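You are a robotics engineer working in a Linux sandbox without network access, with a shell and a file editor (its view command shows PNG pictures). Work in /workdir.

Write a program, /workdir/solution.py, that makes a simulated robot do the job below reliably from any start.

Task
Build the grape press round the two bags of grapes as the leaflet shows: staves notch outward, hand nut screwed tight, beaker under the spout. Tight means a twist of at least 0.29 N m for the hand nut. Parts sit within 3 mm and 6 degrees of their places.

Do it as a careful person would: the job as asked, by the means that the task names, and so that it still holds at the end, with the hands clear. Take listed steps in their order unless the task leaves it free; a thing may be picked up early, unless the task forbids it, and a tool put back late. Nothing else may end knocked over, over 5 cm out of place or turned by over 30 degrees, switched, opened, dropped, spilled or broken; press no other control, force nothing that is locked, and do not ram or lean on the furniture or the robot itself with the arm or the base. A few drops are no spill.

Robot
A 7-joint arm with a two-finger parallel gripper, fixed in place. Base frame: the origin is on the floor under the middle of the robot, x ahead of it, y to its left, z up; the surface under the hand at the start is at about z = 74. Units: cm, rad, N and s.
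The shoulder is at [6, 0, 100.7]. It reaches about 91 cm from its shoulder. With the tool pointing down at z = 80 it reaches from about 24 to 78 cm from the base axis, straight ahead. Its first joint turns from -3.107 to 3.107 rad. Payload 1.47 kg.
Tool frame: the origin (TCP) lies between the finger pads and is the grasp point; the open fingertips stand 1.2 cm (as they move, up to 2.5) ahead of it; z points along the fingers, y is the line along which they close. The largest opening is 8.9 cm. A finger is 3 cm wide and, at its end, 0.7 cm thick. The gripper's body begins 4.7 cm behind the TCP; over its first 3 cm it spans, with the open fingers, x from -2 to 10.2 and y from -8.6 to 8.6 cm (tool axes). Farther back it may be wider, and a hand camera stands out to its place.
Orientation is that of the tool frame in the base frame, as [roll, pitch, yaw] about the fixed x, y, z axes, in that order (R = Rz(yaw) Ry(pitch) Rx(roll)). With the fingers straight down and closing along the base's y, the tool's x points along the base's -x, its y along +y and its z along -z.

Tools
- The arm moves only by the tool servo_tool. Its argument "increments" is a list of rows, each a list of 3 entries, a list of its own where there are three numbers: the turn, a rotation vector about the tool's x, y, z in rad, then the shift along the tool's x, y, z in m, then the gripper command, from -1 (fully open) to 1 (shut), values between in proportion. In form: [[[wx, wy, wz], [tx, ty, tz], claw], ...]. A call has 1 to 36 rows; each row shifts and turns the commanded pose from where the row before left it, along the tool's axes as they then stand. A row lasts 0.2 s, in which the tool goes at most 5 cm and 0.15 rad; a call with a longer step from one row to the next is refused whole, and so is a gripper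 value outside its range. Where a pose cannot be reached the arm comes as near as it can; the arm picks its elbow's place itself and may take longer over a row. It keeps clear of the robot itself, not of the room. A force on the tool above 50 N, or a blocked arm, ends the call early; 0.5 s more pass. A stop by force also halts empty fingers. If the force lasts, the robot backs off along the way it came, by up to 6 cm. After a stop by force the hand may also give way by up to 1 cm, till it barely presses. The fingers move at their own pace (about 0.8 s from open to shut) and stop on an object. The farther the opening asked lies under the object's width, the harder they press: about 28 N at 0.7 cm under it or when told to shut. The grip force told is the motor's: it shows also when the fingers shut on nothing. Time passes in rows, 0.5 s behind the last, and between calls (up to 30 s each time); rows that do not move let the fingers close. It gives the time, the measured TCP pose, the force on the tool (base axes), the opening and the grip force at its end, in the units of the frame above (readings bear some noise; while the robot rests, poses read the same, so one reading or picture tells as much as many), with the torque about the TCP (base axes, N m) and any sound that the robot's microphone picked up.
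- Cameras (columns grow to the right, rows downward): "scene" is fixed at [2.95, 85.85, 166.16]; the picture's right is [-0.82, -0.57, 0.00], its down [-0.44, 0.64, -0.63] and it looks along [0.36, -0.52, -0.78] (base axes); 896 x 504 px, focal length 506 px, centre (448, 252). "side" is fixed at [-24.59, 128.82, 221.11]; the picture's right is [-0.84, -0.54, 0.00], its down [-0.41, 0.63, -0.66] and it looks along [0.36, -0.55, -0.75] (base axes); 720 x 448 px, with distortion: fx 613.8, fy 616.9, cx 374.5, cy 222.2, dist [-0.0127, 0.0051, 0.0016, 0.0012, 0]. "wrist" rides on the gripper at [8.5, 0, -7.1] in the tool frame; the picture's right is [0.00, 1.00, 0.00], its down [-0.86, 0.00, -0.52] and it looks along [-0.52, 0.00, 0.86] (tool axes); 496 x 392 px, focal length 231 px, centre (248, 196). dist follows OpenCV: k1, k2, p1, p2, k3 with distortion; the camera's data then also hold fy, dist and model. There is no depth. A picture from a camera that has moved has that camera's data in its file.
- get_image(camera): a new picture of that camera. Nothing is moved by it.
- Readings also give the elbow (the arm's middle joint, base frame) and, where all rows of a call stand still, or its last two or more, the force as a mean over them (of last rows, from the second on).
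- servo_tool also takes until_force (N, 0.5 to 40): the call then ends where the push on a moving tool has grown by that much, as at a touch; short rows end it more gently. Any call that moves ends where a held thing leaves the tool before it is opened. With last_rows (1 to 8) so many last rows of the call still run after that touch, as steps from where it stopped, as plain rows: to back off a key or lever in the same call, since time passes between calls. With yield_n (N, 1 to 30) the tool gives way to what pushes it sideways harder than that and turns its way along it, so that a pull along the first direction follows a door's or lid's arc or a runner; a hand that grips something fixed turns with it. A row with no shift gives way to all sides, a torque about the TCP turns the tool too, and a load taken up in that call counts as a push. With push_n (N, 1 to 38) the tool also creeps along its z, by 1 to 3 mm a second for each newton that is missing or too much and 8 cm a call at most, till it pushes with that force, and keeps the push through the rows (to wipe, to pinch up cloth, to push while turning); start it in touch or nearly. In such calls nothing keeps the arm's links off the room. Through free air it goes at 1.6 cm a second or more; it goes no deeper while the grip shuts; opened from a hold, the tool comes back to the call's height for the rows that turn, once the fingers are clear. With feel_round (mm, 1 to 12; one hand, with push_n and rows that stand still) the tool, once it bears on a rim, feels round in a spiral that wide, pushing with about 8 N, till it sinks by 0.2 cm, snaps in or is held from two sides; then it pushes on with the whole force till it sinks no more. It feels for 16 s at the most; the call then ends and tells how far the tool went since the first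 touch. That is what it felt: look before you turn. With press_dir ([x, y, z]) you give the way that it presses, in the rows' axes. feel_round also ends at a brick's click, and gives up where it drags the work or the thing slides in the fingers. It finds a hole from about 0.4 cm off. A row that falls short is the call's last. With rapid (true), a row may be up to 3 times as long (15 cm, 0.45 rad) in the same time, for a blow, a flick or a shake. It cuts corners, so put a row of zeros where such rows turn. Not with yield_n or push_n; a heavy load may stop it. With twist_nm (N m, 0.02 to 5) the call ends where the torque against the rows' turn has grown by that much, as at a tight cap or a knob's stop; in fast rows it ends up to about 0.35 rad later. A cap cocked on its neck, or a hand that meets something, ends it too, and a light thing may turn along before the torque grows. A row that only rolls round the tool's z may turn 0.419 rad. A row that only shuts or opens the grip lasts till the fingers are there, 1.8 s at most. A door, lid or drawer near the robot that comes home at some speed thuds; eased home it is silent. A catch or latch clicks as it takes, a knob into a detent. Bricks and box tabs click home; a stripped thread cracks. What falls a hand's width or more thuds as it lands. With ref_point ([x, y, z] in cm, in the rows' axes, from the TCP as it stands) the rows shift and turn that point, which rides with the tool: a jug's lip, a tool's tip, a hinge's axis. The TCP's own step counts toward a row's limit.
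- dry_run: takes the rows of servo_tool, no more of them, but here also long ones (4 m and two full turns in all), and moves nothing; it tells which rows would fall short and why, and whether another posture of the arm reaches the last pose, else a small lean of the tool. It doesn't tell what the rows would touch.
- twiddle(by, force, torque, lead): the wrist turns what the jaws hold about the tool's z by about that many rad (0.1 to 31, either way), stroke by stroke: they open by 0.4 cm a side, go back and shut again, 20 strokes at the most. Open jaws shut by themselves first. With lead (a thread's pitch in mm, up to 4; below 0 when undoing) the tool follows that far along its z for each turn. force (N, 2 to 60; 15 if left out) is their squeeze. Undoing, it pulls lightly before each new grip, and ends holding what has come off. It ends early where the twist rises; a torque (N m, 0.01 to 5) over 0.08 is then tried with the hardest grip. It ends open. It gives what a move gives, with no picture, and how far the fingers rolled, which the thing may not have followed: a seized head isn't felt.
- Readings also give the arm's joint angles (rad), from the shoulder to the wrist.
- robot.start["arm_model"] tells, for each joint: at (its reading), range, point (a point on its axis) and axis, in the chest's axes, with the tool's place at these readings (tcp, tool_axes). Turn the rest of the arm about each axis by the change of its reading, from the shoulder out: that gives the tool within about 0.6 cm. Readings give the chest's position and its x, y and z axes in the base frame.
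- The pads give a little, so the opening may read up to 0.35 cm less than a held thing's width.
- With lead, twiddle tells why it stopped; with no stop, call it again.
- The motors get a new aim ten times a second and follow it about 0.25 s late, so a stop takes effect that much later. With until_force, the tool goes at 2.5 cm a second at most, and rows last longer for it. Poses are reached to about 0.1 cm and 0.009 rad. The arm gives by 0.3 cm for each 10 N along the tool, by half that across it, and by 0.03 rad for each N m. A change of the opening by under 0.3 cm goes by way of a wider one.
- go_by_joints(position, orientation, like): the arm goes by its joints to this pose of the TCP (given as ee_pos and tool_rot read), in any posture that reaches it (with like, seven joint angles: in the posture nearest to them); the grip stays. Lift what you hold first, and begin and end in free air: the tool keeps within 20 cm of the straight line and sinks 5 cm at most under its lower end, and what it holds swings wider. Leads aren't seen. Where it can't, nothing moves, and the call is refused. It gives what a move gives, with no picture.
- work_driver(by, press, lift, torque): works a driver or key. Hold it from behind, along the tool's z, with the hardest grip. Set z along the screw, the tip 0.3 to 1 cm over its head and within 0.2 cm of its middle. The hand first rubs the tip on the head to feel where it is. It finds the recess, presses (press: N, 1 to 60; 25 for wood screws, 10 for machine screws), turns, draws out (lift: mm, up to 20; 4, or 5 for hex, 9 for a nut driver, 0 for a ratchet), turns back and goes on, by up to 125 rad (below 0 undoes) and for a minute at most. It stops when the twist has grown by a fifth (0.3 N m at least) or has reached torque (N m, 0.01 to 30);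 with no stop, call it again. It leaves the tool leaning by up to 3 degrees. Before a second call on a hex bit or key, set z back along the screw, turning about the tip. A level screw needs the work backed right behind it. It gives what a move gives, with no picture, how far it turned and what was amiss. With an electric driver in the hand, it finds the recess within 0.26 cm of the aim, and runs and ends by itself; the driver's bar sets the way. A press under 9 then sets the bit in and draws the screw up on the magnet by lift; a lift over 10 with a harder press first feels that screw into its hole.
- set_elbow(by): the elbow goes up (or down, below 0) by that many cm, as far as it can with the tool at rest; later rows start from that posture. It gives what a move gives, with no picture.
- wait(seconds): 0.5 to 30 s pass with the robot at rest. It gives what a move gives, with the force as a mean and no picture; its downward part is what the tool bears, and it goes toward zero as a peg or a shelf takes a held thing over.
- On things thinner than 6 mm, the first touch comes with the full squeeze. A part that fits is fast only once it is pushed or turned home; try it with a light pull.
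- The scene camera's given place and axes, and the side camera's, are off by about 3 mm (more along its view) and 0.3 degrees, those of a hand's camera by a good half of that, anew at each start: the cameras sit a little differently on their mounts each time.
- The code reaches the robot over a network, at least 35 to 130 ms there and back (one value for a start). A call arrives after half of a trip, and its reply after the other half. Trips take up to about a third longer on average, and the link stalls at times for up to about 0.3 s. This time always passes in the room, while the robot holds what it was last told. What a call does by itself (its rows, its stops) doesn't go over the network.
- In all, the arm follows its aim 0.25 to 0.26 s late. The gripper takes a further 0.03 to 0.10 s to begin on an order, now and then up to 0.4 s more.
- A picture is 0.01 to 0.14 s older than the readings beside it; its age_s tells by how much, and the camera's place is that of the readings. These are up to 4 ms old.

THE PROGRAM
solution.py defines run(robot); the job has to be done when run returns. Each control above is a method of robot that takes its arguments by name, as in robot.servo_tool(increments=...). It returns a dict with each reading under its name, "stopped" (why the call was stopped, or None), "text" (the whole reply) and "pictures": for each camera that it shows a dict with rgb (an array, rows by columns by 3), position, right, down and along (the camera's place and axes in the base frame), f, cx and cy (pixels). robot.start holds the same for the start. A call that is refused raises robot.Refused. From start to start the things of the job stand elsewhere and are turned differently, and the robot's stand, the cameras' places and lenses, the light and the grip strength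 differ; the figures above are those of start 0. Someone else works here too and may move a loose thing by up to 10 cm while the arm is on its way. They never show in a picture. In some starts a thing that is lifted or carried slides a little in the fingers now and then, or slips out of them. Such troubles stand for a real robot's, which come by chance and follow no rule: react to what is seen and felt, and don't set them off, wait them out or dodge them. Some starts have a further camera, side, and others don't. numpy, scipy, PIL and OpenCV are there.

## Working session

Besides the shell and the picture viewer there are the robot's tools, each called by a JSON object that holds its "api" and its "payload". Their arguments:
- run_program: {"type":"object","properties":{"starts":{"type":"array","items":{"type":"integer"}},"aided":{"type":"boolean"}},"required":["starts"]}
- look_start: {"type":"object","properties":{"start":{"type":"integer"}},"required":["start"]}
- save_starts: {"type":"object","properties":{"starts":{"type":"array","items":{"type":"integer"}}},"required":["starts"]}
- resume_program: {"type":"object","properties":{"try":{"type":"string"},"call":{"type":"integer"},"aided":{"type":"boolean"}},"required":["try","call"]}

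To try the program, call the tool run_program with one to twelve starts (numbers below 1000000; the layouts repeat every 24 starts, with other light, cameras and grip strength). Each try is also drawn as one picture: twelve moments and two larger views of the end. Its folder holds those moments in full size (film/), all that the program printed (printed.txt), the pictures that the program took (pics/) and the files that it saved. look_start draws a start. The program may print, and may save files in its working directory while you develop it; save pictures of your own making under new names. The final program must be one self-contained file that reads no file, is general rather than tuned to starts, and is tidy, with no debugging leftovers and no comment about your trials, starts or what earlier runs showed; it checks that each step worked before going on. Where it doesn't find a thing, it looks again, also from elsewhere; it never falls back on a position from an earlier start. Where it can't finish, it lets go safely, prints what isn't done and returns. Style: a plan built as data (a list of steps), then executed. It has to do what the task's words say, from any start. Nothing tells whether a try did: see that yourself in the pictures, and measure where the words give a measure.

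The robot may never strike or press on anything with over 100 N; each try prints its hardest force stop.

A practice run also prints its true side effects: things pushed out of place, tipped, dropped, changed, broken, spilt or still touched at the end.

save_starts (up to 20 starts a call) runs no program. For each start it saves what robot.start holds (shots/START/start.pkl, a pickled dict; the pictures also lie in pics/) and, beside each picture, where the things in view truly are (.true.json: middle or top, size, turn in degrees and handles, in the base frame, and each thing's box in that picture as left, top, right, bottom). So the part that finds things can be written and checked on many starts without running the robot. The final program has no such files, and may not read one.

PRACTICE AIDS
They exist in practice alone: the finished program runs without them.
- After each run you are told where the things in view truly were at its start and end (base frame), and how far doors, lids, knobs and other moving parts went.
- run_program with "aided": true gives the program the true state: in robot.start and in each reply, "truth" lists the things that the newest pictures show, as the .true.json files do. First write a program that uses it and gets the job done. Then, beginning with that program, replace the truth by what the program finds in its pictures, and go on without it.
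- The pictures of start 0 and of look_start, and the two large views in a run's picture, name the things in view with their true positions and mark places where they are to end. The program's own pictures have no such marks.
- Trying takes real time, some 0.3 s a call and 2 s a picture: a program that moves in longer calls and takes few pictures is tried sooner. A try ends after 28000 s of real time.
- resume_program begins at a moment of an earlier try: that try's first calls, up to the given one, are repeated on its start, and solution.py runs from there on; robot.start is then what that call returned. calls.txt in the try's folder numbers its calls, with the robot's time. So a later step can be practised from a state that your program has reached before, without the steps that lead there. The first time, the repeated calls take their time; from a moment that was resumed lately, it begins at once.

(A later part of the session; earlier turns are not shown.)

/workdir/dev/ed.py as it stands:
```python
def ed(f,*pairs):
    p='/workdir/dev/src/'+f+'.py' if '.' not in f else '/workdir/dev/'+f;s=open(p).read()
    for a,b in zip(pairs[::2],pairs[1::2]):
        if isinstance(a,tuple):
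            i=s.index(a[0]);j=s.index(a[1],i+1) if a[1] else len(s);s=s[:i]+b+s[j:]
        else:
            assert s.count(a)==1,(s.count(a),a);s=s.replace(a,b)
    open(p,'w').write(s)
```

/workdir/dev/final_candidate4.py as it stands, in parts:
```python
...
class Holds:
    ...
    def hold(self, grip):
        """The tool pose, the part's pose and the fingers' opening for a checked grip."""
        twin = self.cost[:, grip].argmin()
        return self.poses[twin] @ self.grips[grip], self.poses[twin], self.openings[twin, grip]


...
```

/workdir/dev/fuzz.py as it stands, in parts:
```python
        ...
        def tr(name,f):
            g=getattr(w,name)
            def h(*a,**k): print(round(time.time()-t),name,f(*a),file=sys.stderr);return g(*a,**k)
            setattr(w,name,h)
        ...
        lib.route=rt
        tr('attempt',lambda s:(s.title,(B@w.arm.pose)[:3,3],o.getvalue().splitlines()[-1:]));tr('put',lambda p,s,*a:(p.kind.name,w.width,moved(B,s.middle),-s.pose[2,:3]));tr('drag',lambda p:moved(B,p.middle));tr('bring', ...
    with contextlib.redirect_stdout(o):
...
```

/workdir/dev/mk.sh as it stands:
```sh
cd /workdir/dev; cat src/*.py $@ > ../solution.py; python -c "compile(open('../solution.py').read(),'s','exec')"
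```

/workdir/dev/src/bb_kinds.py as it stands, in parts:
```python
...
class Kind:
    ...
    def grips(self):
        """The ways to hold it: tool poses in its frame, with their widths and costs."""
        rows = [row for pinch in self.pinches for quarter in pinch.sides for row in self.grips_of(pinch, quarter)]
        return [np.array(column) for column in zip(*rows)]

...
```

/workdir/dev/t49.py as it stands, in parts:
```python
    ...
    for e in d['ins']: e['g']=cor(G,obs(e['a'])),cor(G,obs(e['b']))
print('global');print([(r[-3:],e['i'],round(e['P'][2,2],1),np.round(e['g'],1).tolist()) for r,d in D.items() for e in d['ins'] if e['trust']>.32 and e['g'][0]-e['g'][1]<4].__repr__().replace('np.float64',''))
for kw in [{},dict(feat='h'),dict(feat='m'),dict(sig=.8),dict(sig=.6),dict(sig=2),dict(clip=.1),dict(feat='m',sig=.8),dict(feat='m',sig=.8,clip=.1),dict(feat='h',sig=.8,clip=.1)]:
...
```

```bash
cd /workdir/dev; cat tumble.py bags.py; export OMP_NUM_THREADS=1 OPENBLAS_NUM_THREADS=1; python - <<'E'
from ed import ed
ed('fuzz.py',"        tr('attempt',","        tr('seize',lambda p,s,g,v:(p.kind.name,s.widths[g],s.grips[g][:3,1:].T.round(2).tolist(),s.hold(g)[0][:3,2],s.grip_cost[g]))\n        tr('attempt',")
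E
(BAG=1 V=1 python fuzz.py 307 308 2>&1 | grep -v attempt | cut -c1-200 > /tmp/a.txt & BAG=1 V=1 python fuzz.py 319 320 2>&1 | grep -v attempt| cut -c1-200 > /tmp/b.txt; BAG=1 V=1 python fuzz.py 309 310 2>&1 | grep -v attempt| cut -c1-200 >> /tmp/b.txt; wait); cat /tmp/a.txt /tmp/b.txt | sed 's/np.float64//g; s/array//g'
```

```text
# ---- harness: turn parts over on purpose, then have them set upright again
_build=Worker.build; TUMBLE=[PLATE,NUT]
def tbuild(self):
    self.take_stock(); sc=self.scene; r=np.random.default_rng()
    for n,kind in enumerate(TUMBLE):
        part=min([p for p in sc.parts if p.kind is kind],key=lambda p:r.uniform(0,10)+abs(norm((p.middle-self.arm.shoulder)[:2])-50))
        for _ in range(6):
          try:
            self.recover()
            if self.lost: old=list(sc.parts); self.find_lost(); part=([p for p in sc.parts if p not in old]+[part])[0]
            if part not in sc.parts: break
            views=self.inspect(part); start=self.holds(part); spot=next(free_spots(self.arm,sc,part,part.middle))
            if part.pose[2,2]<(-.3 if kind is PLATE else .9): break
            for seat in parking(self.arm,sc,part,part.middle,sorted(kind.tilts,key=lambda t:t[2,2]+r.uniform(0,.3)+abs(t[2,0])*(kind is PLATE))):
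                there=Holds(self.arm,sc,part,seat,False); g=shared_grip(start,there)
                if g is not None: break
            print('TEST tumble',kind.name,-seat.pose[2,:3])
            self.pick(part,start,g,views); self.put(part,seat,wary=False)
          except Trouble: pass
        print('TEST lies',-part.pose[2,:3])
        st=Step(f'{kind.name} back {n}',kind,np.eye(4),((0,0,5),(0,0,3)))
        st.seat=Seat(kind,shift(*spot)@turn(z=r.uniform(0,7)),st.way); st.part=part; st.attempts=12
        self.plan=[st]; _build(self); print('TEST result',self.done(st))
        self.leave()
Worker.build=tbuild

SPAN[:]=.2,.65
RATE.update({'bag':1,'beaker':0})
def _stop(self,step):
    if step.title=='stave 1': raise RuntimeError('TEST stop')
wrapm(Worker,'attempt',None,_stop)
0 bring (([ 42.6, -20.5,   2.3]), ([-0., -0., -1.]))
1 seize ('beaker', (5.2), [[0.0, -1.0, 0.0], [0.0, 0.0, -1.0], [0.0, 0.0, 3.69]], ([ 0.,  0., -1.]), (0.46889066652186223))
2 put ('beaker', (5.2), ([11.4, -0. ,  3.4]), ([-0., -0., -1.]))
3 bring (([30.3, 17.2,  2.9]), ([ 0.,  0., -1.]))
5 seize ('bag', (3.8), [[0.0, -1.0, 0.0], [0.26, 0.0, -0.97], [-2.84, 0.0, 5.65]], ([ 0.3, -0. , -1. ]), (2.0020733032606333))
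7 bring (([10.1,  6.3,  4. ]), ([ 0., -0.,  1.]))
20 seize ('bag', (8.55), [[0.96, -0.3, 0.0], [0.15, 0.48, 0.87], [0.04, -1.75, 2.67]], ([-0.3,  0.4, -0.9]), (1.2979043879196903))
21 bring (([10.1,  6.3,  4. ]), ([ 0., -0.,  1.]))
35 seize ('bag', (8.55), [[0.96, -0.3, 0.0], [0.15, 0.48, 0.87], [0.04, -1.75, 3.57]], ([-0.3,  0.4, -0.9]), (1.4422935214360766))
36 bring (([10.1,  6.3,  4. ]), ([ 0., -0.,  1.]))
47 seize ('bag', (8.55), [[0.96, -0.3, 0.0], [0.15, 0.48, 0.87], [0.04, -1.75, 0.87]], ([-0.3,  0.4, -0.9]), (2.0825162937102393))
47 bring (([10.1,  6.3,  4. ]), ([ 0., -0.,  1.]))
62 seize ('bag', (8.55), [[0.96, -0.3, 0.0], [0.15, 0.48, 0.87], [0.04, -1.75, 1.47]], ([-0.3,  0.4, -0.9]), (1.6712768875932202))
63 bring (([10.1,  6.3,  4. ]), ([ 0., -0.,  1.]))
77 seize ('bag', (8.55), [[0.96, -0.3, 0.0], [0.15, 0.48, 0.87], [0.04, -1.75, 3.57]], ([-0.3,  0.4, -0.9]), (1.4422935214360766))
78 bring (([10.1,  6.3,  4. ]), ([ 0., -0.,  1.]))
89 seize ('bag', (8.55), [[0.96, -0.3, 0.0], [0.15, 0.48, 0.87], [0.04, -1.75, 0.57]], ([-0.3,  0.4, -0.9]), (2.4784677439325664))
90 bring (([10.1,  6.3,  4. ]), ([ 0., -0.,  1.]))
102 seize ('bag', (8.55), [[0.96, -0.3, 0.0], [0.15, 0.48, 0.87], [0.04, -1.75, 3.57]], ([-0.3,  0.4, -0.9]), (1.4422935214360766))
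103 bring (([10.1,  6.3,  4. ]), ([ 0., -0.,  1.]))
119 seize ('bag', (8.55), [[0.96, -0.3, 0.0], [0.15, 0.48, 0.87], [0.04, -1.75, 0.57]], ([-0.3,  0.4, -0.9]), (2.4784677439325664))
120 bring (([10.1,  6.3,  4. ]), ([ 0., -0.,  1.]))
138 seize ('bag', (3.8), [[0.0, -1.0, 0.0], [-0.0, 0.0, 1.0], [-0.31, 0.0, -0.84]], ([ 0.,  0., -1.]), (0.5076503751385083))
138 put ('bag', (3.8), ([ 40., -12.,   4.]), ([ 0., -0.,  1.]))
139 bring (([ 40., -12.,   4.]), ([-0., -0.,  1.]))
147 seize ('bag', (8.55), [[0.96, -0.3, 0.0], [0.21, 0.68, 0.71], [0.02, -1.81, 2.16]], ([-0.4,  0.6, -0.7]), (1.4223512914388252))
148 put ('bag', (8.55), ([ 40., -12.,   3.]), ([-0.,  1., -0.]))
149 bring (([ 40., -12.,   3.]), ([-0.,  1., -0.]))
151 seize ('bag', (8.55), [[0.96, -0.3, 0.0], [0.26, 0.83, -0.5], [0.04, -1.74, 4.23]], ([-0.5,  0.1, -0.8]), (1.7244914318467628))
152 put ('bag', (8.55), ([-0. ,  2.6, 10.1]), ([-0., -0., -1.]))
154 bring (([44.3,  8.5,  4. ]), ([-0., -0., -1.]))
157 seize ('bag', (3.8), [[0.0, -1.0, 0.0], [-0.26, 0.0, -0.97], [2.84, 0.0, 5.65]], ([ 0. ,  0.3, -1. ]), (1.9712855328582979))
157 put ('bag', (3.8), ([-0. , -2.6, 10.1]), ([ 0.,  0., -1.]))
307 43 ok 204 cpu 158 MB 199 DRAGno pick beaker DRAGno pick bagx13 {'bag 1: the fingers missed the bag': 8}
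0 bring (([43. ,  1.5,  3.4]), ([-0., -0., -1.]))
1 seize ('beaker', (5.2), [[0.0, -1.0, 0.0], [0.0, 0.0, -1.0], [0.0, 0.0, 3.69]], ([ 0.,  0., -1.]), (0.46889066652186223))
1 put ('beaker', (5.2), ([11.3,  0. ,  3.4]), ([ 0.,  0., -1.]))
2 bring (([20.5, -6.9,  4. ]), ([-0., -0., -1.]))
5 seize ('bag', (3.8), [[0.0, -1.0, 0.0], [-0.26, 0.0, -0.97], [2.84, 0.0, 5.65]], ([-0.2, -0.1, -1. ]), (1.9712855328582979))
7 bring (([ 7. , -5.4,  3. ]), ([-0.,  1., -0.]))
22 drag [ 7.  -5.4  3. ]
29 bring (([ 14. , -14.4,   1.9]), ([-0.,  1., -0.]))
34 seize ('bag', (5.8), [[-0.0, 0.0, 1.0], [0.0, 1.0, -0.0], [0.0, -0.69, 2.9]], ([ 0., -0., -1.]), (0.1859342737757964))
34 put ('bag', (5.8), ([ 36., -10.,   3.]), ([-0.,  1., -0.]))
35 bring (([ 36., -10.,   3.]), ([ 0.,  1., -0.]))
38 seize ('bag', (8.55), [[0.96, -0.3, 0.0], [0.26, 0.83, -0.5], [0.04, -1.74, 4.23]], ([-0.1,  0.5, -0.8]), (1.7244914318467628))
38 put ('bag', (8.55), ([-0. ,  2.6, 10.1]), ([ 0.,  0., -1.]))
40 bring (([26.9,  1.5,  4. ]), ([-0.,  0., -1.]))
43 seize ('bag', (3.8), [[0.0, -1.0, 0.0], [-0.26, 0.0, -0.97], [2.84, 0.0, 5.65]], ([ 0.2,  0.2, -1. ]), (1.9712855328582979))
43 put ('bag', (3.8), ([-0. , -2.6, 10.1]), ([-0., -0., -1.]))
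319 31 ok 129 cpu 44 MB 222 DRAGno pick beaker DRAGno pick bagx4 DRAG bag 
0 bring (([ 46. , -18.4,   3.1]), ([-0. , -0.3, -1. ]))
1 seize ('beaker', (5.2), [[0.0, -1.0, 0.0], [0.0, 0.0, -1.0], [0.0, 0.0, 3.69]], ([ 0.1,  0.3, -1. ]), (0.46889066652186223))
1 put ('beaker', (5.2), ([11.4, -0. ,  3.4]), ([ 0.,  0., -1.]))
2 bring (([31.3, 18.3,  2.9]), ([-0.,  0., -1.]))
6 seize ('bag', (8.55), [[0.96, -0.3, 0.0], [0.15, 0.48, -0.87], [0.04, -1.75, 3.13]], ([ 0.5,  0. , -0.9]), (1.301567324920725))
8 bring (([31.6, 22.7,  2.9]), ([ 0., -0.,  1.]))
47 seize ('bag', (3.8), [[0.0, -1.0, 0.0], [-0.5, 0.0, 0.87], [1.65, 0.0, 0.03]], ([ 0.4, -0.2, -0.9]), (0.533837344810962))
48 put ('bag', (3.8), ([ 50. , -14. ,   2.9]), ([ 0., -0.,  1.]))
48 bring (([ 50. , -14. ,   2.9]), ([-0.,  0.,  1.]))
55 seize ('bag', (8.55), [[-0.96, -0.3, -0.0], [-0.26, 0.83, 0.5], [-0.04, -1.74, 2.77]], ([ 0.9,  0.1, -0.5]), (1.2686681623939116))
55 put ('bag', (8.55), ([ 28., -14.,   3.]), ([-0.,  1., -0.]))
56 bring (([ 28., -14.,   3.]), ([-0.,  1., -0.]))
58 seize ('bag', (8.55), [[0.96, -0.3, 0.0], [0.26, 0.83, -0.5], [0.04, -1.74, 4.23]], ([ 0. ,  0.6, -0.8]), (1.7244914318467628))
58 put ('bag', (8.55), ([ 0. ,  2.6, 10.1]), ([ 0.,  0., -1.]))
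60 bring (([49.1, -4.9,  2.9]), ([ 0., -0., -1.]))
63 seize ('bag', (3.8), [[-0.0, 1.0, 0.0], [-0.26, 0.0, -0.97], [2.84, 0.0, 5.65]], ([ 0.2, -0.1, -1. ]), (1.9712855328582979))
63 put ('bag', (3.8), ([ 0. , -2.6, 10.1]), ([-0., -0., -1.]))
309 45 ok 131 cpu 65 MB 194 DRAGno pick beaker DRAGno pick bagx5 
```

```bash
cd /workdir/dev; cat drop.py; cat sm.sh; sh mk.sh debug.py drop.py bags.py
```

```text
# ---- harness: let parts go on purpose, to practise the recovery
RNG=[None]; PLANNED=[None]; DROPPED=set(); CUR=[None]; RATE={'stave':.3}; SPAN=[0,1.15]
wrapm(Worker,'attempt',None,lambda self,step:CUR.__setitem__(0,step.title))
def _carry(self,part,seat,*a):
    if RNG[0] is None: RNG[0]=np.random.default_rng(int(abs(self.mount[0,3])*1e6))
    r=RNG[0]
    if CUR[0] not in DROPPED and r.random()<RATE.get(part.kind.name,.5):
        tool=None
        h=Holds(self.arm,self.scene,part,seat,False,self.width)
        if shared_grip(h,h) is None: return
        poses=route(self.arm,self.scene,shift(*seat.way[0])@h.hold(0)[0],self.load)
        if not poses: return
        DROPPED.add(CUR[0])
        J=np.vstack([self.arm.joints,self.arm.solve(poses)[0]]);P=self.arm.forward(J)[0];L=np.r_[0,np.cumsum(norm(np.diff(P[:,:3,3],axis=0),axis=1)+.1)]
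        u=min(r.uniform(*SPAN),1)*L[-1];k=min(np.searchsorted(L,u),len(L)-1)
        self.follow(poses[:k-1]+[self.arm.forward((J[k-1]+(J[k]-J[k-1])*(u-L[k-1])/(L[k]-L[k-1]))[None])[0][0]])
        print('TEST drop',part.kind.name,fmt(self.arm.pose@part.pose))
        self.arm.grip(self.width+.4);self.arm.grip(self.width+.4);self.arm.grip(0);self.expect(None)
    DROPPED.add(CUR[0])
wrapm(Worker,'carry',None,_carry)
# summary of runs: sh dev/sm.sh 018
for d in /workdir/runs/$1*; do echo "### $(basename $d)"; awk '/^== /{t=$0; sub(/^== /,"",t); sub(/, cpu.*/,")",t)} /robot refused/{next} /!! Trouble|STIRRED|Traceback|Error|Not done|is built|^cpu|TEST/{s=$0; sub(/^ +/,"",s); sub(/ +$/,"",s); sub(/!! Trouble /,"",s); if (s==l) n++; else {if(n) print "     x" n+1; n=0; print "  " t ": " substr(s,1,150)}; l=s} /^    found/{if (t!~/^beaker.* \/1 /) print $0}' $d/printed.txt; done
```

{"api": "run_program", "payload": {"starts": [24,25,26,28,31,33,36,41,43,45,57,65], "aided": true}}

```text
start 24: the program ran to its end; ended at 439 s after 260 calls; force stops 0; side effects: none; picture: runs/042_start24/film.png
truly, at the start (base frame, cm): juice beaker middle [40.4, 12.5, 77.4], turned -86.0 degrees; bag of grapes middle [59.0, 12.5, 78.0], turned -157.0 degrees; half round plate middle [24.6, -11.5, 75.3], turned 124.0 degrees; press block middle [55.1, -12.4, 76.2], turned -10.0 degrees; bag of grapes middle [62.3, -3.2, 76.9], turned -124.0 degrees; half round plate middle [40.4, -6.7, 76.4], turned -56.0 degrees; press block middle [31.9, 23.4, 75.1], turned -165.0 degrees; basket stave middle [32.3, 70.5, 79.7], turned -94.0 degrees; basket stave middle [31.9, 64.3, 79.7], turned -94.0 degrees; basket stave middle [31.5, 58.1, 79.7], turned -94.0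 degrees; basket stave middle [31.0, 51.9, 79.7], turned -94.0 degrees; basket stave middle [38.5, 70.1, 79.7], turned -94.0 degrees; basket stave middle [38.1, 63.9, 79.7], turned -94.0 degrees; basket stave middle [37.6, 57.7, 79.7], turned -94.0 degrees; basket stave middle [37.2, 51.5, 79.7], turned -94.0 degrees; basket hoop middle [53.2, 69.5, 75.9], turned 56.0 degrees
truly, at the end (base frame, cm): juice beaker middle [46.6, 21.4, 77.5], turned -180.0 degrees; bag of grapes middle [49.2, 32.7, 84.1], turned -90.0 degrees; half round plate middle [24.6, -11.5, 75.3], turned 124.0 degrees; press block middle [53.5, -15.2, 75.7], turned -71.0 degrees; bag of grapes middle [43.8, 32.7, 84.1], turned 89.0 degrees; half round plate middle [40.4, -6.7, 76.4], turned -56.0 degrees; press block middle [31.9, 23.4, 75.1], turned -165.0 degrees; basket stave middle [32.3, 70.5, 79.7], turned -94.0 degrees; basket stave middle [31.9, 64.3, 79.7], turned -94.0 degrees; basket stave middle [31.5, 58.1, 79.7], turned -94.0 degrees; basket stave middle [31.0, 51.9, 79.7], turned -94.0 degrees; basket stave middle [38.5, 70.1, 79.7], turned -94.0 degrees; basket stave middle [38.1, 63.9, 79.7], turned -94.0 degrees; basket stave middle [37.6, 57.7, 79.7], turned -94.0 degrees; basket stave middle [37.2, 51.5, 79.7], turned -94.0 degrees; basket hoop middle [53.2, 69.5, 75.9], turned 56.0 degrees

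start 25: the program ran to its end; ended at 619 s after 365 calls; force stops 0; side effects: none; picture: runs/042_start25/film.png
truly, at the start (base frame, cm): juice beaker middle [27.3, -27.3, 77.4], turned 108.0 degrees; bag of grapes middle [28.9, -40.1, 78.0], turned -57.0 degrees; half round plate middle [36.8, -21.0, 76.4], turned 122.0 degrees; press block middle [48.4, -38.2, 75.1], turned 60.0 degrees; bag of grapes middle [35.2, -51.9, 77.6], turned 112.0 degrees; half round plate middle [12.9, -39.0, 75.3], turned -178.0 degrees; press block middle [25.2, -12.2, 75.1], turned 21.0 degrees; basket stave middle [71.9, 27.8, 79.7], turned -140.0 degrees; basket stave middle [67.1, 23.8, 79.7], turned -140.0 degrees; basket stave middle [62.4, 19.8, 79.7], turned -140.0 degrees; basket stave middle [57.6, 15.9, 79.7], turned -140.0 degrees; basket stave middle [75.8, 23.0, 79.7], turned -140.0 degrees; basket stave middle [71.1, 19.1, 79.7], turned -140.0 degrees; basket stave middle [66.3, 15.1, 79.7], turned -140.0 degrees; basket stave middle [61.6, 11.1, 79.7], turned -140.0 degrees; basket hoop middle [80.6, 9.9, 75.9], turned 32.0 degrees
truly, at the end (base frame, cm): juice beaker middle [48.0, -17.8, 77.5], turned 64.0 degrees; bag of grapes middle [58.0, -11.6, 84.1], turned -137.0 degrees; half round plate middle [36.8, -21.0, 76.4], turned 122.0 degrees; press block middle [46.7, -40.5, 75.1], turned 63.0 degrees; bag of grapes middle [54.3, -7.7, 84.1], turned 46.0 degrees; half round plate middle [12.9, -39.0, 75.3], turned -178.0 degrees; press block middle [25.2, -12.2, 75.1], turned 21.0 degrees; basket stave middle [71.9, 27.8, 79.7], turned -140.0 degrees; basket stave middle [67.1, 23.8, 79.7], turned -140.0 degrees; basket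 stave middle [62.4, 19.8, 79.7], turned -140.0 degrees; basket stave middle [57.6, 15.9, 79.7], turned -140.0 degrees; basket stave middle [75.8, 23.0, 79.7], turned -140.0 degrees; basket stave middle [71.1, 19.1, 79.7], turned -140.0 degrees; basket stave middle [66.3, 15.1, 79.7], turned -140.0 degrees; basket stave middle [61.6, 11.1, 79.7], turned -140.0 degrees; basket hoop middle [80.6, 9.9, 75.9], turned 32.0 degrees

start 26: the program ran to its end; ended at 501 s after 270 calls; force stops 0; side effects: none; picture: runs/042_start26/film.png
truly, at the start (base frame, cm): juice beaker middle [54.3, -3.6, 76.3], turned 76.0 degrees; bag of grapes middle [59.1, 30.1, 78.0], turned 52.0 degrees; half round plate middle [46.1, 54.3, 75.3], turned 148.0 degrees; press block middle [29.9, 30.6, 75.1], turned -48.0 degrees; bag of grapes middle [55.0, 15.1, 78.0], turned -5.0 degrees; half round plate middle [76.0, 25.3, 75.3], turned 135.0 degrees; press block middle [43.8, 25.8, 76.2], turned -25.0 degrees; basket stave middle [-1.9, 62.6, 79.7], turned -44.0 degrees; basket stave middle [2.6, 58.3, 79.7], turned -44.0 degrees; basket stave middle [7.1, 54.0, 79.7], turned -44.0 degrees; basket stave middle [11.5, 49.7, 79.7], turned -44.0 degrees; basket stave middle [2.5, 67.1, 79.7], turned -44.0 degrees; basket stave middle [6.9, 62.8, 79.7], turned -44.0 degrees; basket stave middle [11.4, 58.5, 79.7], turned -44.0 degrees; basket stave middle [15.8, 54.2, 79.7], turned -44.0 degrees; basket hoop middle [19.1, 75.4, 75.9], turned 127.0 degrees
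truly, at the end (base frame, cm): juice beaker middle [42.3, 37.3, 77.5], turned 43.0 degrees; bag of grapes middle [36.4, 47.3, 84.1], turned -43.0 degrees; half round plate middle [46.1, 54.3, 75.3], turned 148.0 degrees; press block middle [29.9, 30.6, 75.1], turned -48.0 degrees; bag of grapes middle [32.6, 43.5, 84.1], turned 134.0 degrees; half round plate middle [76.0, 25.3, 75.3], turned 135.0 degrees; press block middle [42.1, 21.5, 76.2], turned 1.0 degrees; basket stave middle [-1.9, 62.6, 79.7], turned -44.0 degrees; basket stave middle [2.6, 58.3, 79.7], turned -44.0 degrees; basket stave middle [7.1, 54.0, 79.7], turned -44.0 degrees; basket stave middle [11.5, 49.7, 79.7], turned -44.0 degrees; basket stave middle [2.5, 67.1, 79.7], turned -44.0 degrees; basket stave middle [6.9, 62.8, 79.7], turned -44.0 degrees; basket stave middle [11.4, 58.5, 79.7], turned -44.0 degrees; basket stave middle [15.8, 54.2, 79.7], turned -44.0 degrees; basket hoop middle [19.1, 75.4, 75.9], turned 127.0 degrees

start 28: the program ran to its end; ended at 385 s after 241 calls; force stops 0; side effects: none; picture: runs/042_start28/film.png
truly, at the start (base frame, cm): juice beaker middle [19.4, -46.0, 77.4], turned -78.0 degrees; bag of grapes middle [47.3, -65.0, 76.9], turned -16.0 degrees; half round plate middle [40.5, -43.3, 76.4], turned -55.0 degrees; press block middle [29.7, -29.7, 75.1], turned -141.0 degrees; bag of grapes middle [64.4, -41.3, 76.9], turned 51.0 degrees; half round plate middle [25.1, -54.7, 76.2], turned -60.0 degrees; press block middle [32.4, -47.1, 76.2], turned -6.0 degrees; basket stave middle [76.4, 7.1, 79.7], turned -138.0 degrees; basket stave middle [71.8, 3.0, 79.7], turned -138.0 degrees; basket stave middle [67.2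, -1.2, 79.7], turned -138.0 degrees; basket stave middle [62.6, -5.3, 79.7], turned -138.0 degrees; basket stave middle [80.6, 2.5, 79.7], turned -138.0 degrees; basket stave middle [76.0, -1.6, 79.7], turned -138.0 degrees; basket stave middle [71.3, -5.8, 79.7], turned -138.0 degrees; basket stave middle [66.7, -9.9, 79.7], turned -138.0 degrees; basket hoop middle [92.0, -8.1, 75.8], turned -7.0 degrees
truly, at the end (base frame, cm): juice beaker middle [51.5, -35.5, 77.5], turned -126.0 degrees; bag of grapes middle [57.7, -25.4, 84.1], turned 44.0 degrees; half round plate middle [40.5, -43.3, 76.4], turned -55.0 degrees; press block middle [29.7, -29.7, 75.1], turned -141.0 degrees; bag of grapes middle [61.5, -29.4, 84.1], turned -134.0 degrees; half round plate middle [25.1, -54.7, 76.2], turned -60.0 degrees; press block middle [32.4, -47.1, 76.2], turned -6.0 degrees; basket stave middle [76.4, 7.1, 79.7], turned -138.0 degrees; basket stave middle [71.8, 3.0, 79.7], turned -138.0 degrees; basket stave middle [67.2, -1.2, 79.7], turned -138.0 degrees; basket stave middle [62.6, -5.3, 79.7], turned -138.0 degrees; basket stave middle [80.6, 2.5, 79.7], turned -138.0 degrees; basket stave middle [76.0, -1.6, 79.7], turned -138.0 degrees; basket stave middle [71.3, -5.8, 79.7], turned -138.0 degrees; basket stave middle [66.7, -9.9, 79.7], turned -138.0 degrees; basket hoop middle [92.0, -8.1, 75.8], turned -7.0 degrees

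start 31: the program ran to its end; ended at 529 s after 339 calls; force stops 0; side effects: none; picture: runs/042_start31/film.png
truly, at the start (base frame, cm): juice beaker middle [23.6, -58.4, 76.8], turned -91.0 degrees; bag of grapes middle [36.8, -33.4, 78.0], turned 31.0 degrees; half round plate middle [55.0, -43.5, 75.3], turned 30.0 degrees; press block middle [30.8, -64.6, 75.1], turned -32.0 degrees; bag of grapes middle [38.1, -43.9, 78.0], turned -141.0 degrees; half round plate middle [11.3, -50.5, 75.3], turned -179.0 degrees; press block middle [38.4, -59.0, 76.2], turned 65.0 degrees; basket stave middle [71.7, 9.7, 79.7], turned -136.0 degrees; basket stave middle [67.3, 5.4, 79.7], turned -136.0 degrees; basket stave middle [62.8, 1.1, 79.7], turned -136.0 degrees; basket stave middle [58.3, -3.2, 79.7], turned -136.0 degrees; basket stave middle [76.0, 5.3, 79.7], turned -136.0 degrees; basket stave middle [71.6, 0.9, 79.7], turned -136.0 degrees; basket stave middle [67.1, -3.4, 79.7], turned -136.0 degrees; basket stave middle [62.6, -7.7, 79.7], turned -136.0 degrees; basket hoop middle [74.4, -16.2, 75.9], turned 143.0 degrees
truly, at the end (base frame, cm): juice beaker middle [48.1, -31.9, 77.5], turned -99.0 degrees; bag of grapes middle [58.0, -25.8, 84.1], turned -138.0 degrees; half round plate middle [55.0, -43.5, 75.3], turned 30.0 degrees; press block middle [30.8, -64.6, 75.1], turned -32.0 degrees; bag of grapes middle [54.1, -21.9, 84.1], turned 46.0 degrees; half round plate middle [11.3, -50.5, 75.3], turned -179.0 degrees; press block middle [38.4, -59.0, 76.2], turned 65.0 degrees; basket stave middle [71.7, 9.7, 79.7], turned -136.0 degrees; basket stave middle [67.3, 5.4, 79.7], turned -136.0 degrees; basket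 stave middle [62.8, 1.1, 79.7], turned -136.0 degrees; basket stave middle [58.3, -3.2, 79.7], turned -136.0 degrees; basket stave middle [76.0, 5.3, 79.7], turned -136.0 degrees; basket stave middle [71.6, 0.9, 79.7], turned -136.0 degrees; basket stave middle [67.1, -3.4, 79.7], turned -136.0 degrees; basket stave middle [62.6, -7.7, 79.7], turned -136.0 degrees; basket hoop middle [74.4, -16.2, 75.9], turned 143.0 degrees

start 33: the program ran to its end; ended at 946 s after 478 calls; force stops 0; side effects: none; picture: runs/042_start33/film.png
truly, at the start (base frame, cm): juice beaker middle [33.9, -36.1, 77.4], turned 0.0 degrees; bag of grapes middle [45.1, -27.8, 76.7], turned -39.0 degrees; half round plate middle [25.3, -20.9, 76.4], turned -128.0 degrees; press block middle [26.0, -10.6, 75.1], turned -161.0 degrees; bag of grapes middle [40.3, -49.4, 76.9], turned 136.0 degrees; half round plate middle [22.2, -40.6, 76.4], turned 0.0 degrees; press block middle [44.7, -39.8, 76.0], turned 141.0 degrees; basket stave middle [70.1, 24.1, 79.7], turned -141.0 degrees; basket stave middle [65.3, 20.2, 79.7], turned -141.0 degrees; basket stave middle [60.5, 16.3, 79.7], turned -141.0 degrees; basket stave middle [55.7, 12.4, 79.7], turned -141.0 degrees; basket stave middle [74.0, 19.3, 79.7], turned -141.0 degrees; basket stave middle [69.2, 15.4, 79.7], turned -141.0 degrees; basket stave middle [64.4, 11.5, 79.7], turned -141.0 degrees; basket stave middle [59.6, 7.6, 79.7], turned -141.0 degrees; basket hoop middle [71.1, -2.1, 75.9], turned 37.0 degrees
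truly, at the end (base frame, cm): juice beaker middle [44.5, -21.3, 77.5], turned -68.0 degrees; bag of grapes middle [31.1, -29.0, 78.0], turned -9.0 degrees; half round plate middle [25.2, -20.8, 76.4], turned -128.0 degrees; press block middle [26.0, -10.6, 75.1], turned -161.0 degrees; bag of grapes middle [54.5, -15.0, 84.1], turned -134.0 degrees; half round plate middle [22.1, -40.5, 76.4], turned 0.0 degrees; press block middle [50.7, -35.7, 75.0], turned 146.0 degrees; basket stave middle [70.1, 24.1, 79.7], turned -141.0 degrees; basket stave middle [65.3, 20.2, 79.7], turned -141.0 degrees; basket stave middle [60.5, 16.3, 79.7], turned -141.0 degrees; basket stave middle [55.7, 12.4, 79.7], turned -141.0 degrees; basket stave middle [74.0, 19.3, 79.7], turned -141.0 degrees; basket stave middle [69.2, 15.4, 79.7], turned -141.0 degrees; basket stave middle [64.4, 11.5, 79.7], turned -141.0 degrees; basket stave middle [59.6, 7.6, 79.7], turned -141.0 degrees; basket hoop middle [71.1, -2.1, 75.9], turned 37.0 degrees

start 36: the program ran to its end; ended at 440 s after 261 calls; force stops 0; side effects: none; picture: runs/042_start36/film.png
truly, at the start (base frame, cm): juice beaker middle [26.8, -16.4, 76.3], turned -46.0 degrees; bag of grapes middle [59.6, -19.5, 78.0], turned 53.0 degrees; half round plate middle [51.6, 4.0, 76.4], turned 171.0 degrees; press block middle [63.5, -6.8, 75.1], turned 83.0 degrees; bag of grapes middle [33.7, -28.2, 76.9], turned 144.0 degrees; half round plate middle [49.8, -14.6, 76.4], turned -88.0 degrees; press block middle [40.2, -18.0, 76.2], turned -106.0 degrees; basket stave middle [34.5, 62.8, 79.7], turned -106.0 degrees; basket stave middle [32.7, 56.9, 79.7], turned -106.0 degrees; basket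 stave middle [30.9, 51.0, 79.7], turned -106.0 degrees; basket stave middle [29.2, 45.0, 79.7], turned -106.0 degrees; basket stave middle [40.4, 61.1, 79.7], turned -106.0 degrees; basket stave middle [38.6, 55.1, 79.7], turned -106.0 degrees; basket stave middle [36.9, 49.2, 79.7], turned -106.0 degrees; basket stave middle [35.1, 43.3, 79.7], turned -106.0 degrees; basket hoop middle [56.4, 55.6, 75.9], turned -61.0 degrees
truly, at the end (base frame, cm): juice beaker middle [46.4, 11.4, 77.5], turned -79.0 degrees; bag of grapes middle [49.2, 22.8, 84.1], turned -91.0 degrees; half round plate middle [54.3, -3.3, 76.4], turned 29.0 degrees; press block middle [65.9, -6.4, 75.1], turned 109.0 degrees; bag of grapes middle [43.8, 22.9, 84.1], turned 91.0 degrees; half round plate middle [49.9, -14.7, 76.4], turned -87.0 degrees; press block middle [39.6, -17.9, 76.2], turned -112.0 degrees; basket stave middle [34.5, 62.8, 79.7], turned -106.0 degrees; basket stave middle [32.7, 56.9, 79.7], turned -106.0 degrees; basket stave middle [30.9, 51.0, 79.7], turned -106.0 degrees; basket stave middle [29.2, 45.0, 79.7], turned -106.0 degrees; basket stave middle [40.4, 61.1, 79.7], turned -106.0 degrees; basket stave middle [38.6, 55.1, 79.7], turned -106.0 degrees; basket stave middle [36.9, 49.2, 79.7], turned -106.0 degrees; basket stave middle [35.1, 43.3, 79.7], turned -106.0 degrees; basket hoop middle [56.4, 55.6, 75.9], turned -61.0 degrees

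start 41: the program ran to its end; ended at 621 s after 356 calls; force stops 0; side effects: none; picture: runs/042_start41/film.png
truly, at the start (base frame, cm): juice beaker middle [42.8, -23.7, 77.4], turned -52.0 degrees; bag of grapes middle [67.6, -4.7, 78.0], turned 98.0 degrees; half round plate middle [55.4, -31.4, 75.3], turned -170.0 degrees; press block middle [59.8, -11.7, 76.2], turned 164.0 degrees; bag of grapes middle [56.8, 1.0, 76.7], turned -167.0 degrees; half round plate middle [75.6, -12.6, 75.3], turned -89.0 degrees; press block middle [50.0, -5.9, 76.2], turned 90.0 degrees; basket stave middle [46.2, 58.5, 79.7], turned -102.0 degrees; basket stave middle [44.9, 52.5, 79.7], turned -102.0 degrees; basket stave middle [43.7, 46.4, 79.7], turned -102.0 degrees; basket stave middle [42.4, 40.3, 79.7], turned -102.0 degrees; basket stave middle [52.3, 57.3, 79.7], turned -102.0 degrees; basket stave middle [51.0, 51.2, 79.7], turned -102.0 degrees; basket stave middle [49.7, 45.1, 79.7], turned -102.0 degrees; basket stave middle [48.5, 39.1, 79.7], turned -102.0 degrees; basket hoop middle [64.7, 55.8, 75.9], turned 165.0 degrees
truly, at the end (base frame, cm): juice beaker middle [56.4, 6.4, 77.5], turned -99.0 degrees; bag of grapes middle [59.2, 17.9, 84.1], turned -88.0 degrees; half round plate middle [55.4, -31.4, 75.3], turned -170.0 degrees; press block middle [59.8, -11.7, 76.2], turned 164.0 degrees; bag of grapes middle [53.8, 17.7, 84.1], turned 89.0 degrees; half round plate middle [75.6, -12.6, 75.3], turned -89.0 degrees; press block middle [50.0, -5.9, 76.2], turned 91.0 degrees; basket stave middle [46.2, 58.5, 79.7], turned -102.0 degrees; basket stave middle [44.9, 52.5, 79.7], turned -102.0 degrees; basket stave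 middle [43.7, 46.4, 79.7], turned -102.0 degrees; basket stave middle [42.4, 40.3, 79.7], turned -102.0 degrees; basket stave middle [52.3, 57.3, 79.7], turned -102.0 degrees; basket stave middle [51.0, 51.2, 79.7], turned -102.0 degrees; basket stave middle [49.7, 45.1, 79.7], turned -102.0 degrees; basket stave middle [48.5, 39.1, 79.7], turned -102.0 degrees; basket hoop middle [64.7, 55.8, 75.9], turned 165.0 degrees

start 43: the program ran to its end; ended at 418 s after 245 calls; force stops 0; side effects: none; picture: runs/042_start43/film.png
truly, at the start (base frame, cm): juice beaker middle [36.0, -14.8, 76.3], turned 150.0 degrees; bag of grapes middle [73.7, -2.5, 76.9], turned -6.0 degrees; half round plate middle [59.7, 4.2, 76.4], turned 171.0 degrees; press block middle [40.9, 11.0, 75.1], turned -175.0 degrees; bag of grapes middle [65.0, -16.6, 78.0], turned -94.0 degrees; half round plate middle [58.4, -11.9, 76.4], turned -87.0 degrees; press block middle [46.6, -21.0, 75.1], turned -170.0 degrees; basket stave middle [40.4, 65.1, 79.7], turned -92.0 degrees; basket stave middle [40.2, 58.9, 79.7], turned -92.0 degrees; basket stave middle [40.0, 52.7, 79.7], turned -92.0 degrees; basket stave middle [39.9, 46.5, 79.7], turned -92.0 degrees; basket stave middle [46.6, 64.9, 79.7], turned -92.0 degrees; basket stave middle [46.4, 58.7, 79.7], turned -92.0 degrees; basket stave middle [46.2, 52.5, 79.7], turned -92.0 degrees; basket stave middle [46.1, 46.3, 79.7], turned -92.0 degrees; basket hoop middle [61.7, 54.7, 75.9], turned -38.0 degrees
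truly, at the end (base frame, cm): juice beaker middle [56.3, 16.7, 77.5], turned 89.0 degrees; bag of grapes middle [59.1, 27.9, 84.1], turned -89.0 degrees; half round plate middle [59.7, 4.2, 76.4], turned 171.0 degrees; press block middle [40.9, 11.0, 75.1], turned -175.0 degrees; bag of grapes middle [53.8, 27.7, 84.1], turned 89.0 degrees; half round plate middle [58.4, -11.9, 76.4], turned -87.0 degrees; press block middle [46.6, -21.0, 75.1], turned -170.0 degrees; basket stave middle [40.4, 65.1, 79.7], turned -92.0 degrees; basket stave middle [40.2, 58.9, 79.7], turned -92.0 degrees; basket stave middle [40.0, 52.7, 79.7], turned -92.0 degrees; basket stave middle [39.9, 46.5, 79.7], turned -92.0 degrees; basket stave middle [46.6, 64.9, 79.7], turned -92.0 degrees; basket stave middle [46.4, 58.7, 79.7], turned -92.0 degrees; basket stave middle [46.2, 52.5, 79.7], turned -92.0 degrees; basket stave middle [46.1, 46.3, 79.7], turned -92.0 degrees; basket hoop middle [61.7, 54.7, 75.9], turned -38.0 degrees

start 45: the program ran to its end; ended at 590 s after 356 calls; force stops 0; side effects: none; picture: runs/042_start45/film.png
truly, at the start (base frame, cm): juice beaker middle [47.7, -28.4, 76.8], turned 168.0 degrees; bag of grapes middle [84.7, -13.6, 76.9], turned -73.0 degrees; half round plate middle [68.2, -6.9, 76.4], turned -90.0 degrees; press block middle [57.9, -3.4, 76.2], turned 103.0 degrees; bag of grapes middle [61.5, -31.4, 76.9], turned 162.0 degrees; half round plate middle [68.3, -19.3, 76.4], turned -90.0 degrees; press block middle [75.8, -20.2, 76.2], turned -142.0 degrees; basket stave middle [51.9, 55.2, 79.7], turned -91.0 degrees; basket stave middle [51.8, 49.0, 79.7], turned -91.0 degrees; basket stave middle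 [51.7, 42.8, 79.7], turned -91.0 degrees; basket stave middle [51.6, 36.6, 79.7], turned -91.0 degrees; basket stave middle [58.1, 55.1, 79.7], turned -91.0 degrees; basket stave middle [58.0, 48.9, 79.7], turned -91.0 degrees; basket stave middle [57.9, 42.7, 79.7], turned -91.0 degrees; basket stave middle [57.8, 36.5, 79.7], turned -91.0 degrees; basket hoop middle [73.1, 50.2, 75.9], turned -82.0 degrees
truly, at the end (base frame, cm): juice beaker middle [66.5, 6.5, 77.5], turned -151.0 degrees; bag of grapes middle [69.2, 17.8, 84.1], turned -89.0 degrees; half round plate middle [68.2, -6.9, 76.4], turned -90.0 degrees; press block middle [57.9, -3.4, 76.2], turned 103.0 degrees; bag of grapes middle [63.9, 17.9, 84.1], turned 90.0 degrees; half round plate middle [68.3, -19.3, 76.4], turned -90.0 degrees; press block middle [75.8, -20.2, 76.2], turned -142.0 degrees; basket stave middle [51.9, 55.2, 79.7], turned -91.0 degrees; basket stave middle [51.8, 49.0, 79.7], turned -91.0 degrees; basket stave middle [51.7, 42.8, 79.7], turned -91.0 degrees; basket stave middle [51.6, 36.6, 79.7], turned -91.0 degrees; basket stave middle [58.1, 55.1, 79.7], turned -91.0 degrees; basket stave middle [58.0, 48.9, 79.7], turned -91.0 degrees; basket stave middle [57.9, 42.7, 79.7], turned -91.0 degrees; basket stave middle [57.8, 36.5, 79.7], turned -91.0 degrees; basket hoop middle [73.1, 50.2, 75.9], turned -82.0 degrees

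start 57: the program ran to its end; ended at 571 s after 345 calls; force stops 0; side effects: none; picture: runs/042_start57/film.png
truly, at the start (base frame, cm): juice beaker middle [33.9, -36.1, 77.4], turned 0.0 degrees; bag of grapes middle [45.1, -27.9, 76.7], turned -39.0 degrees; half round plate middle [25.3, -20.9, 76.4], turned -128.0 degrees; press block middle [26.0, -10.6, 75.1], turned -161.0 degrees; bag of grapes middle [40.3, -49.4, 76.9], turned 136.0 degrees; half round plate middle [22.2, -40.6, 76.4], turned 0.0 degrees; press block middle [44.7, -39.8, 76.0], turned 141.0 degrees; basket stave middle [70.1, 24.1, 79.7], turned -141.0 degrees; basket stave middle [65.3, 20.2, 79.7], turned -141.0 degrees; basket stave middle [60.5, 16.3, 79.7], turned -141.0 degrees; basket stave middle [55.7, 12.4, 79.7], turned -141.0 degrees; basket stave middle [74.0, 19.3, 79.7], turned -141.0 degrees; basket stave middle [69.2, 15.4, 79.7], turned -141.0 degrees; basket stave middle [64.4, 11.5, 79.7], turned -141.0 degrees; basket stave middle [59.6, 7.6, 79.7], turned -141.0 degrees; basket hoop middle [71.1, -2.2, 75.9], turned 37.0 degrees
truly, at the end (base frame, cm): juice beaker middle [44.5, -21.3, 77.5], turned -53.0 degrees; bag of grapes middle [54.4, -15.2, 84.1], turned -134.0 degrees; half round plate middle [25.3, -20.9, 76.4], turned -128.0 degrees; press block middle [26.0, -10.6, 75.1], turned -161.0 degrees; bag of grapes middle [50.6, -11.4, 84.1], turned 43.0 degrees; half round plate middle [22.2, -40.6, 76.4], turned 0.0 degrees; press block middle [44.7, -39.8, 76.0], turned 141.0 degrees; basket stave middle [70.1, 24.1, 79.7], turned -141.0 degrees; basket stave middle [65.3, 20.2, 79.7], turned -141.0 degrees; basket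 stave middle [60.5, 16.3, 79.7], turned -141.0 degrees; basket stave middle [55.7, 12.4, 79.7], turned -141.0 degrees; basket stave middle [74.0, 19.3, 79.7], turned -141.0 degrees; basket stave middle [69.2, 15.4, 79.7], turned -141.0 degrees; basket stave middle [64.4, 11.5, 79.7], turned -141.0 degrees; basket stave middle [59.6, 7.6, 79.7], turned -141.0 degrees; basket hoop middle [71.1, -2.2, 75.9], turned 37.0 degrees

start 65: the program ran to its end; ended at 600 s after 346 calls; force stops 0; side effects: none; picture: runs/042_start65/film.png
truly, at the start (base frame, cm): juice beaker middle [42.8, -23.7, 77.4], turned -52.0 degrees; bag of grapes middle [67.6, -4.7, 78.0], turned 98.0 degrees; half round plate middle [55.4, -31.4, 75.3], turned -170.0 degrees; press block middle [59.8, -11.7, 76.2], turned 164.0 degrees; bag of grapes middle [56.8, 1.0, 76.7], turned -167.0 degrees; half round plate middle [75.6, -12.6, 75.3], turned -89.0 degrees; press block middle [50.0, -5.9, 76.2], turned 90.0 degrees; basket stave middle [46.2, 58.5, 79.7], turned -102.0 degrees; basket stave middle [44.9, 52.5, 79.7], turned -102.0 degrees; basket stave middle [43.7, 46.4, 79.7], turned -102.0 degrees; basket stave middle [42.4, 40.3, 79.7], turned -102.0 degrees; basket stave middle [52.3, 57.3, 79.7], turned -102.0 degrees; basket stave middle [51.0, 51.2, 79.7], turned -102.0 degrees; basket stave middle [49.7, 45.1, 79.7], turned -102.0 degrees; basket stave middle [48.5, 39.1, 79.7], turned -102.0 degrees; basket hoop middle [64.7, 55.8, 75.9], turned 165.0 degrees
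truly, at the end (base frame, cm): juice beaker middle [56.6, 6.4, 77.5], turned -106.0 degrees; bag of grapes middle [59.2, 17.9, 84.1], turned -90.0 degrees; half round plate middle [55.4, -31.4, 75.3], turned -170.0 degrees; press block middle [62.5, -8.2, 76.2], turned 113.0 degrees; bag of grapes middle [53.8, 17.8, 84.1], turned 91.0 degrees; half round plate middle [75.6, -12.6, 75.3], turned -89.0 degrees; press block middle [42.8, -2.0, 75.8], turned 69.0 degrees; basket stave middle [46.2, 58.5, 79.7], turned -102.0 degrees; basket stave middle [44.9, 52.5, 79.7], turned -102.0 degrees; basket stave middle [43.7, 46.4, 79.7], turned -102.0 degrees; basket stave middle [42.4, 40.3, 79.7], turned -102.0 degrees; basket stave middle [52.3, 57.3, 79.7], turned -102.0 degrees; basket stave middle [51.0, 51.2, 79.7], turned -102.0 degrees; basket stave middle [49.7, 45.1, 79.7], turned -102.0 degrees; basket stave middle [48.5, 39.1, 79.7], turned -102.0 degrees; basket hoop middle [64.7, 55.8, 75.9], turned 165.0 degrees
```

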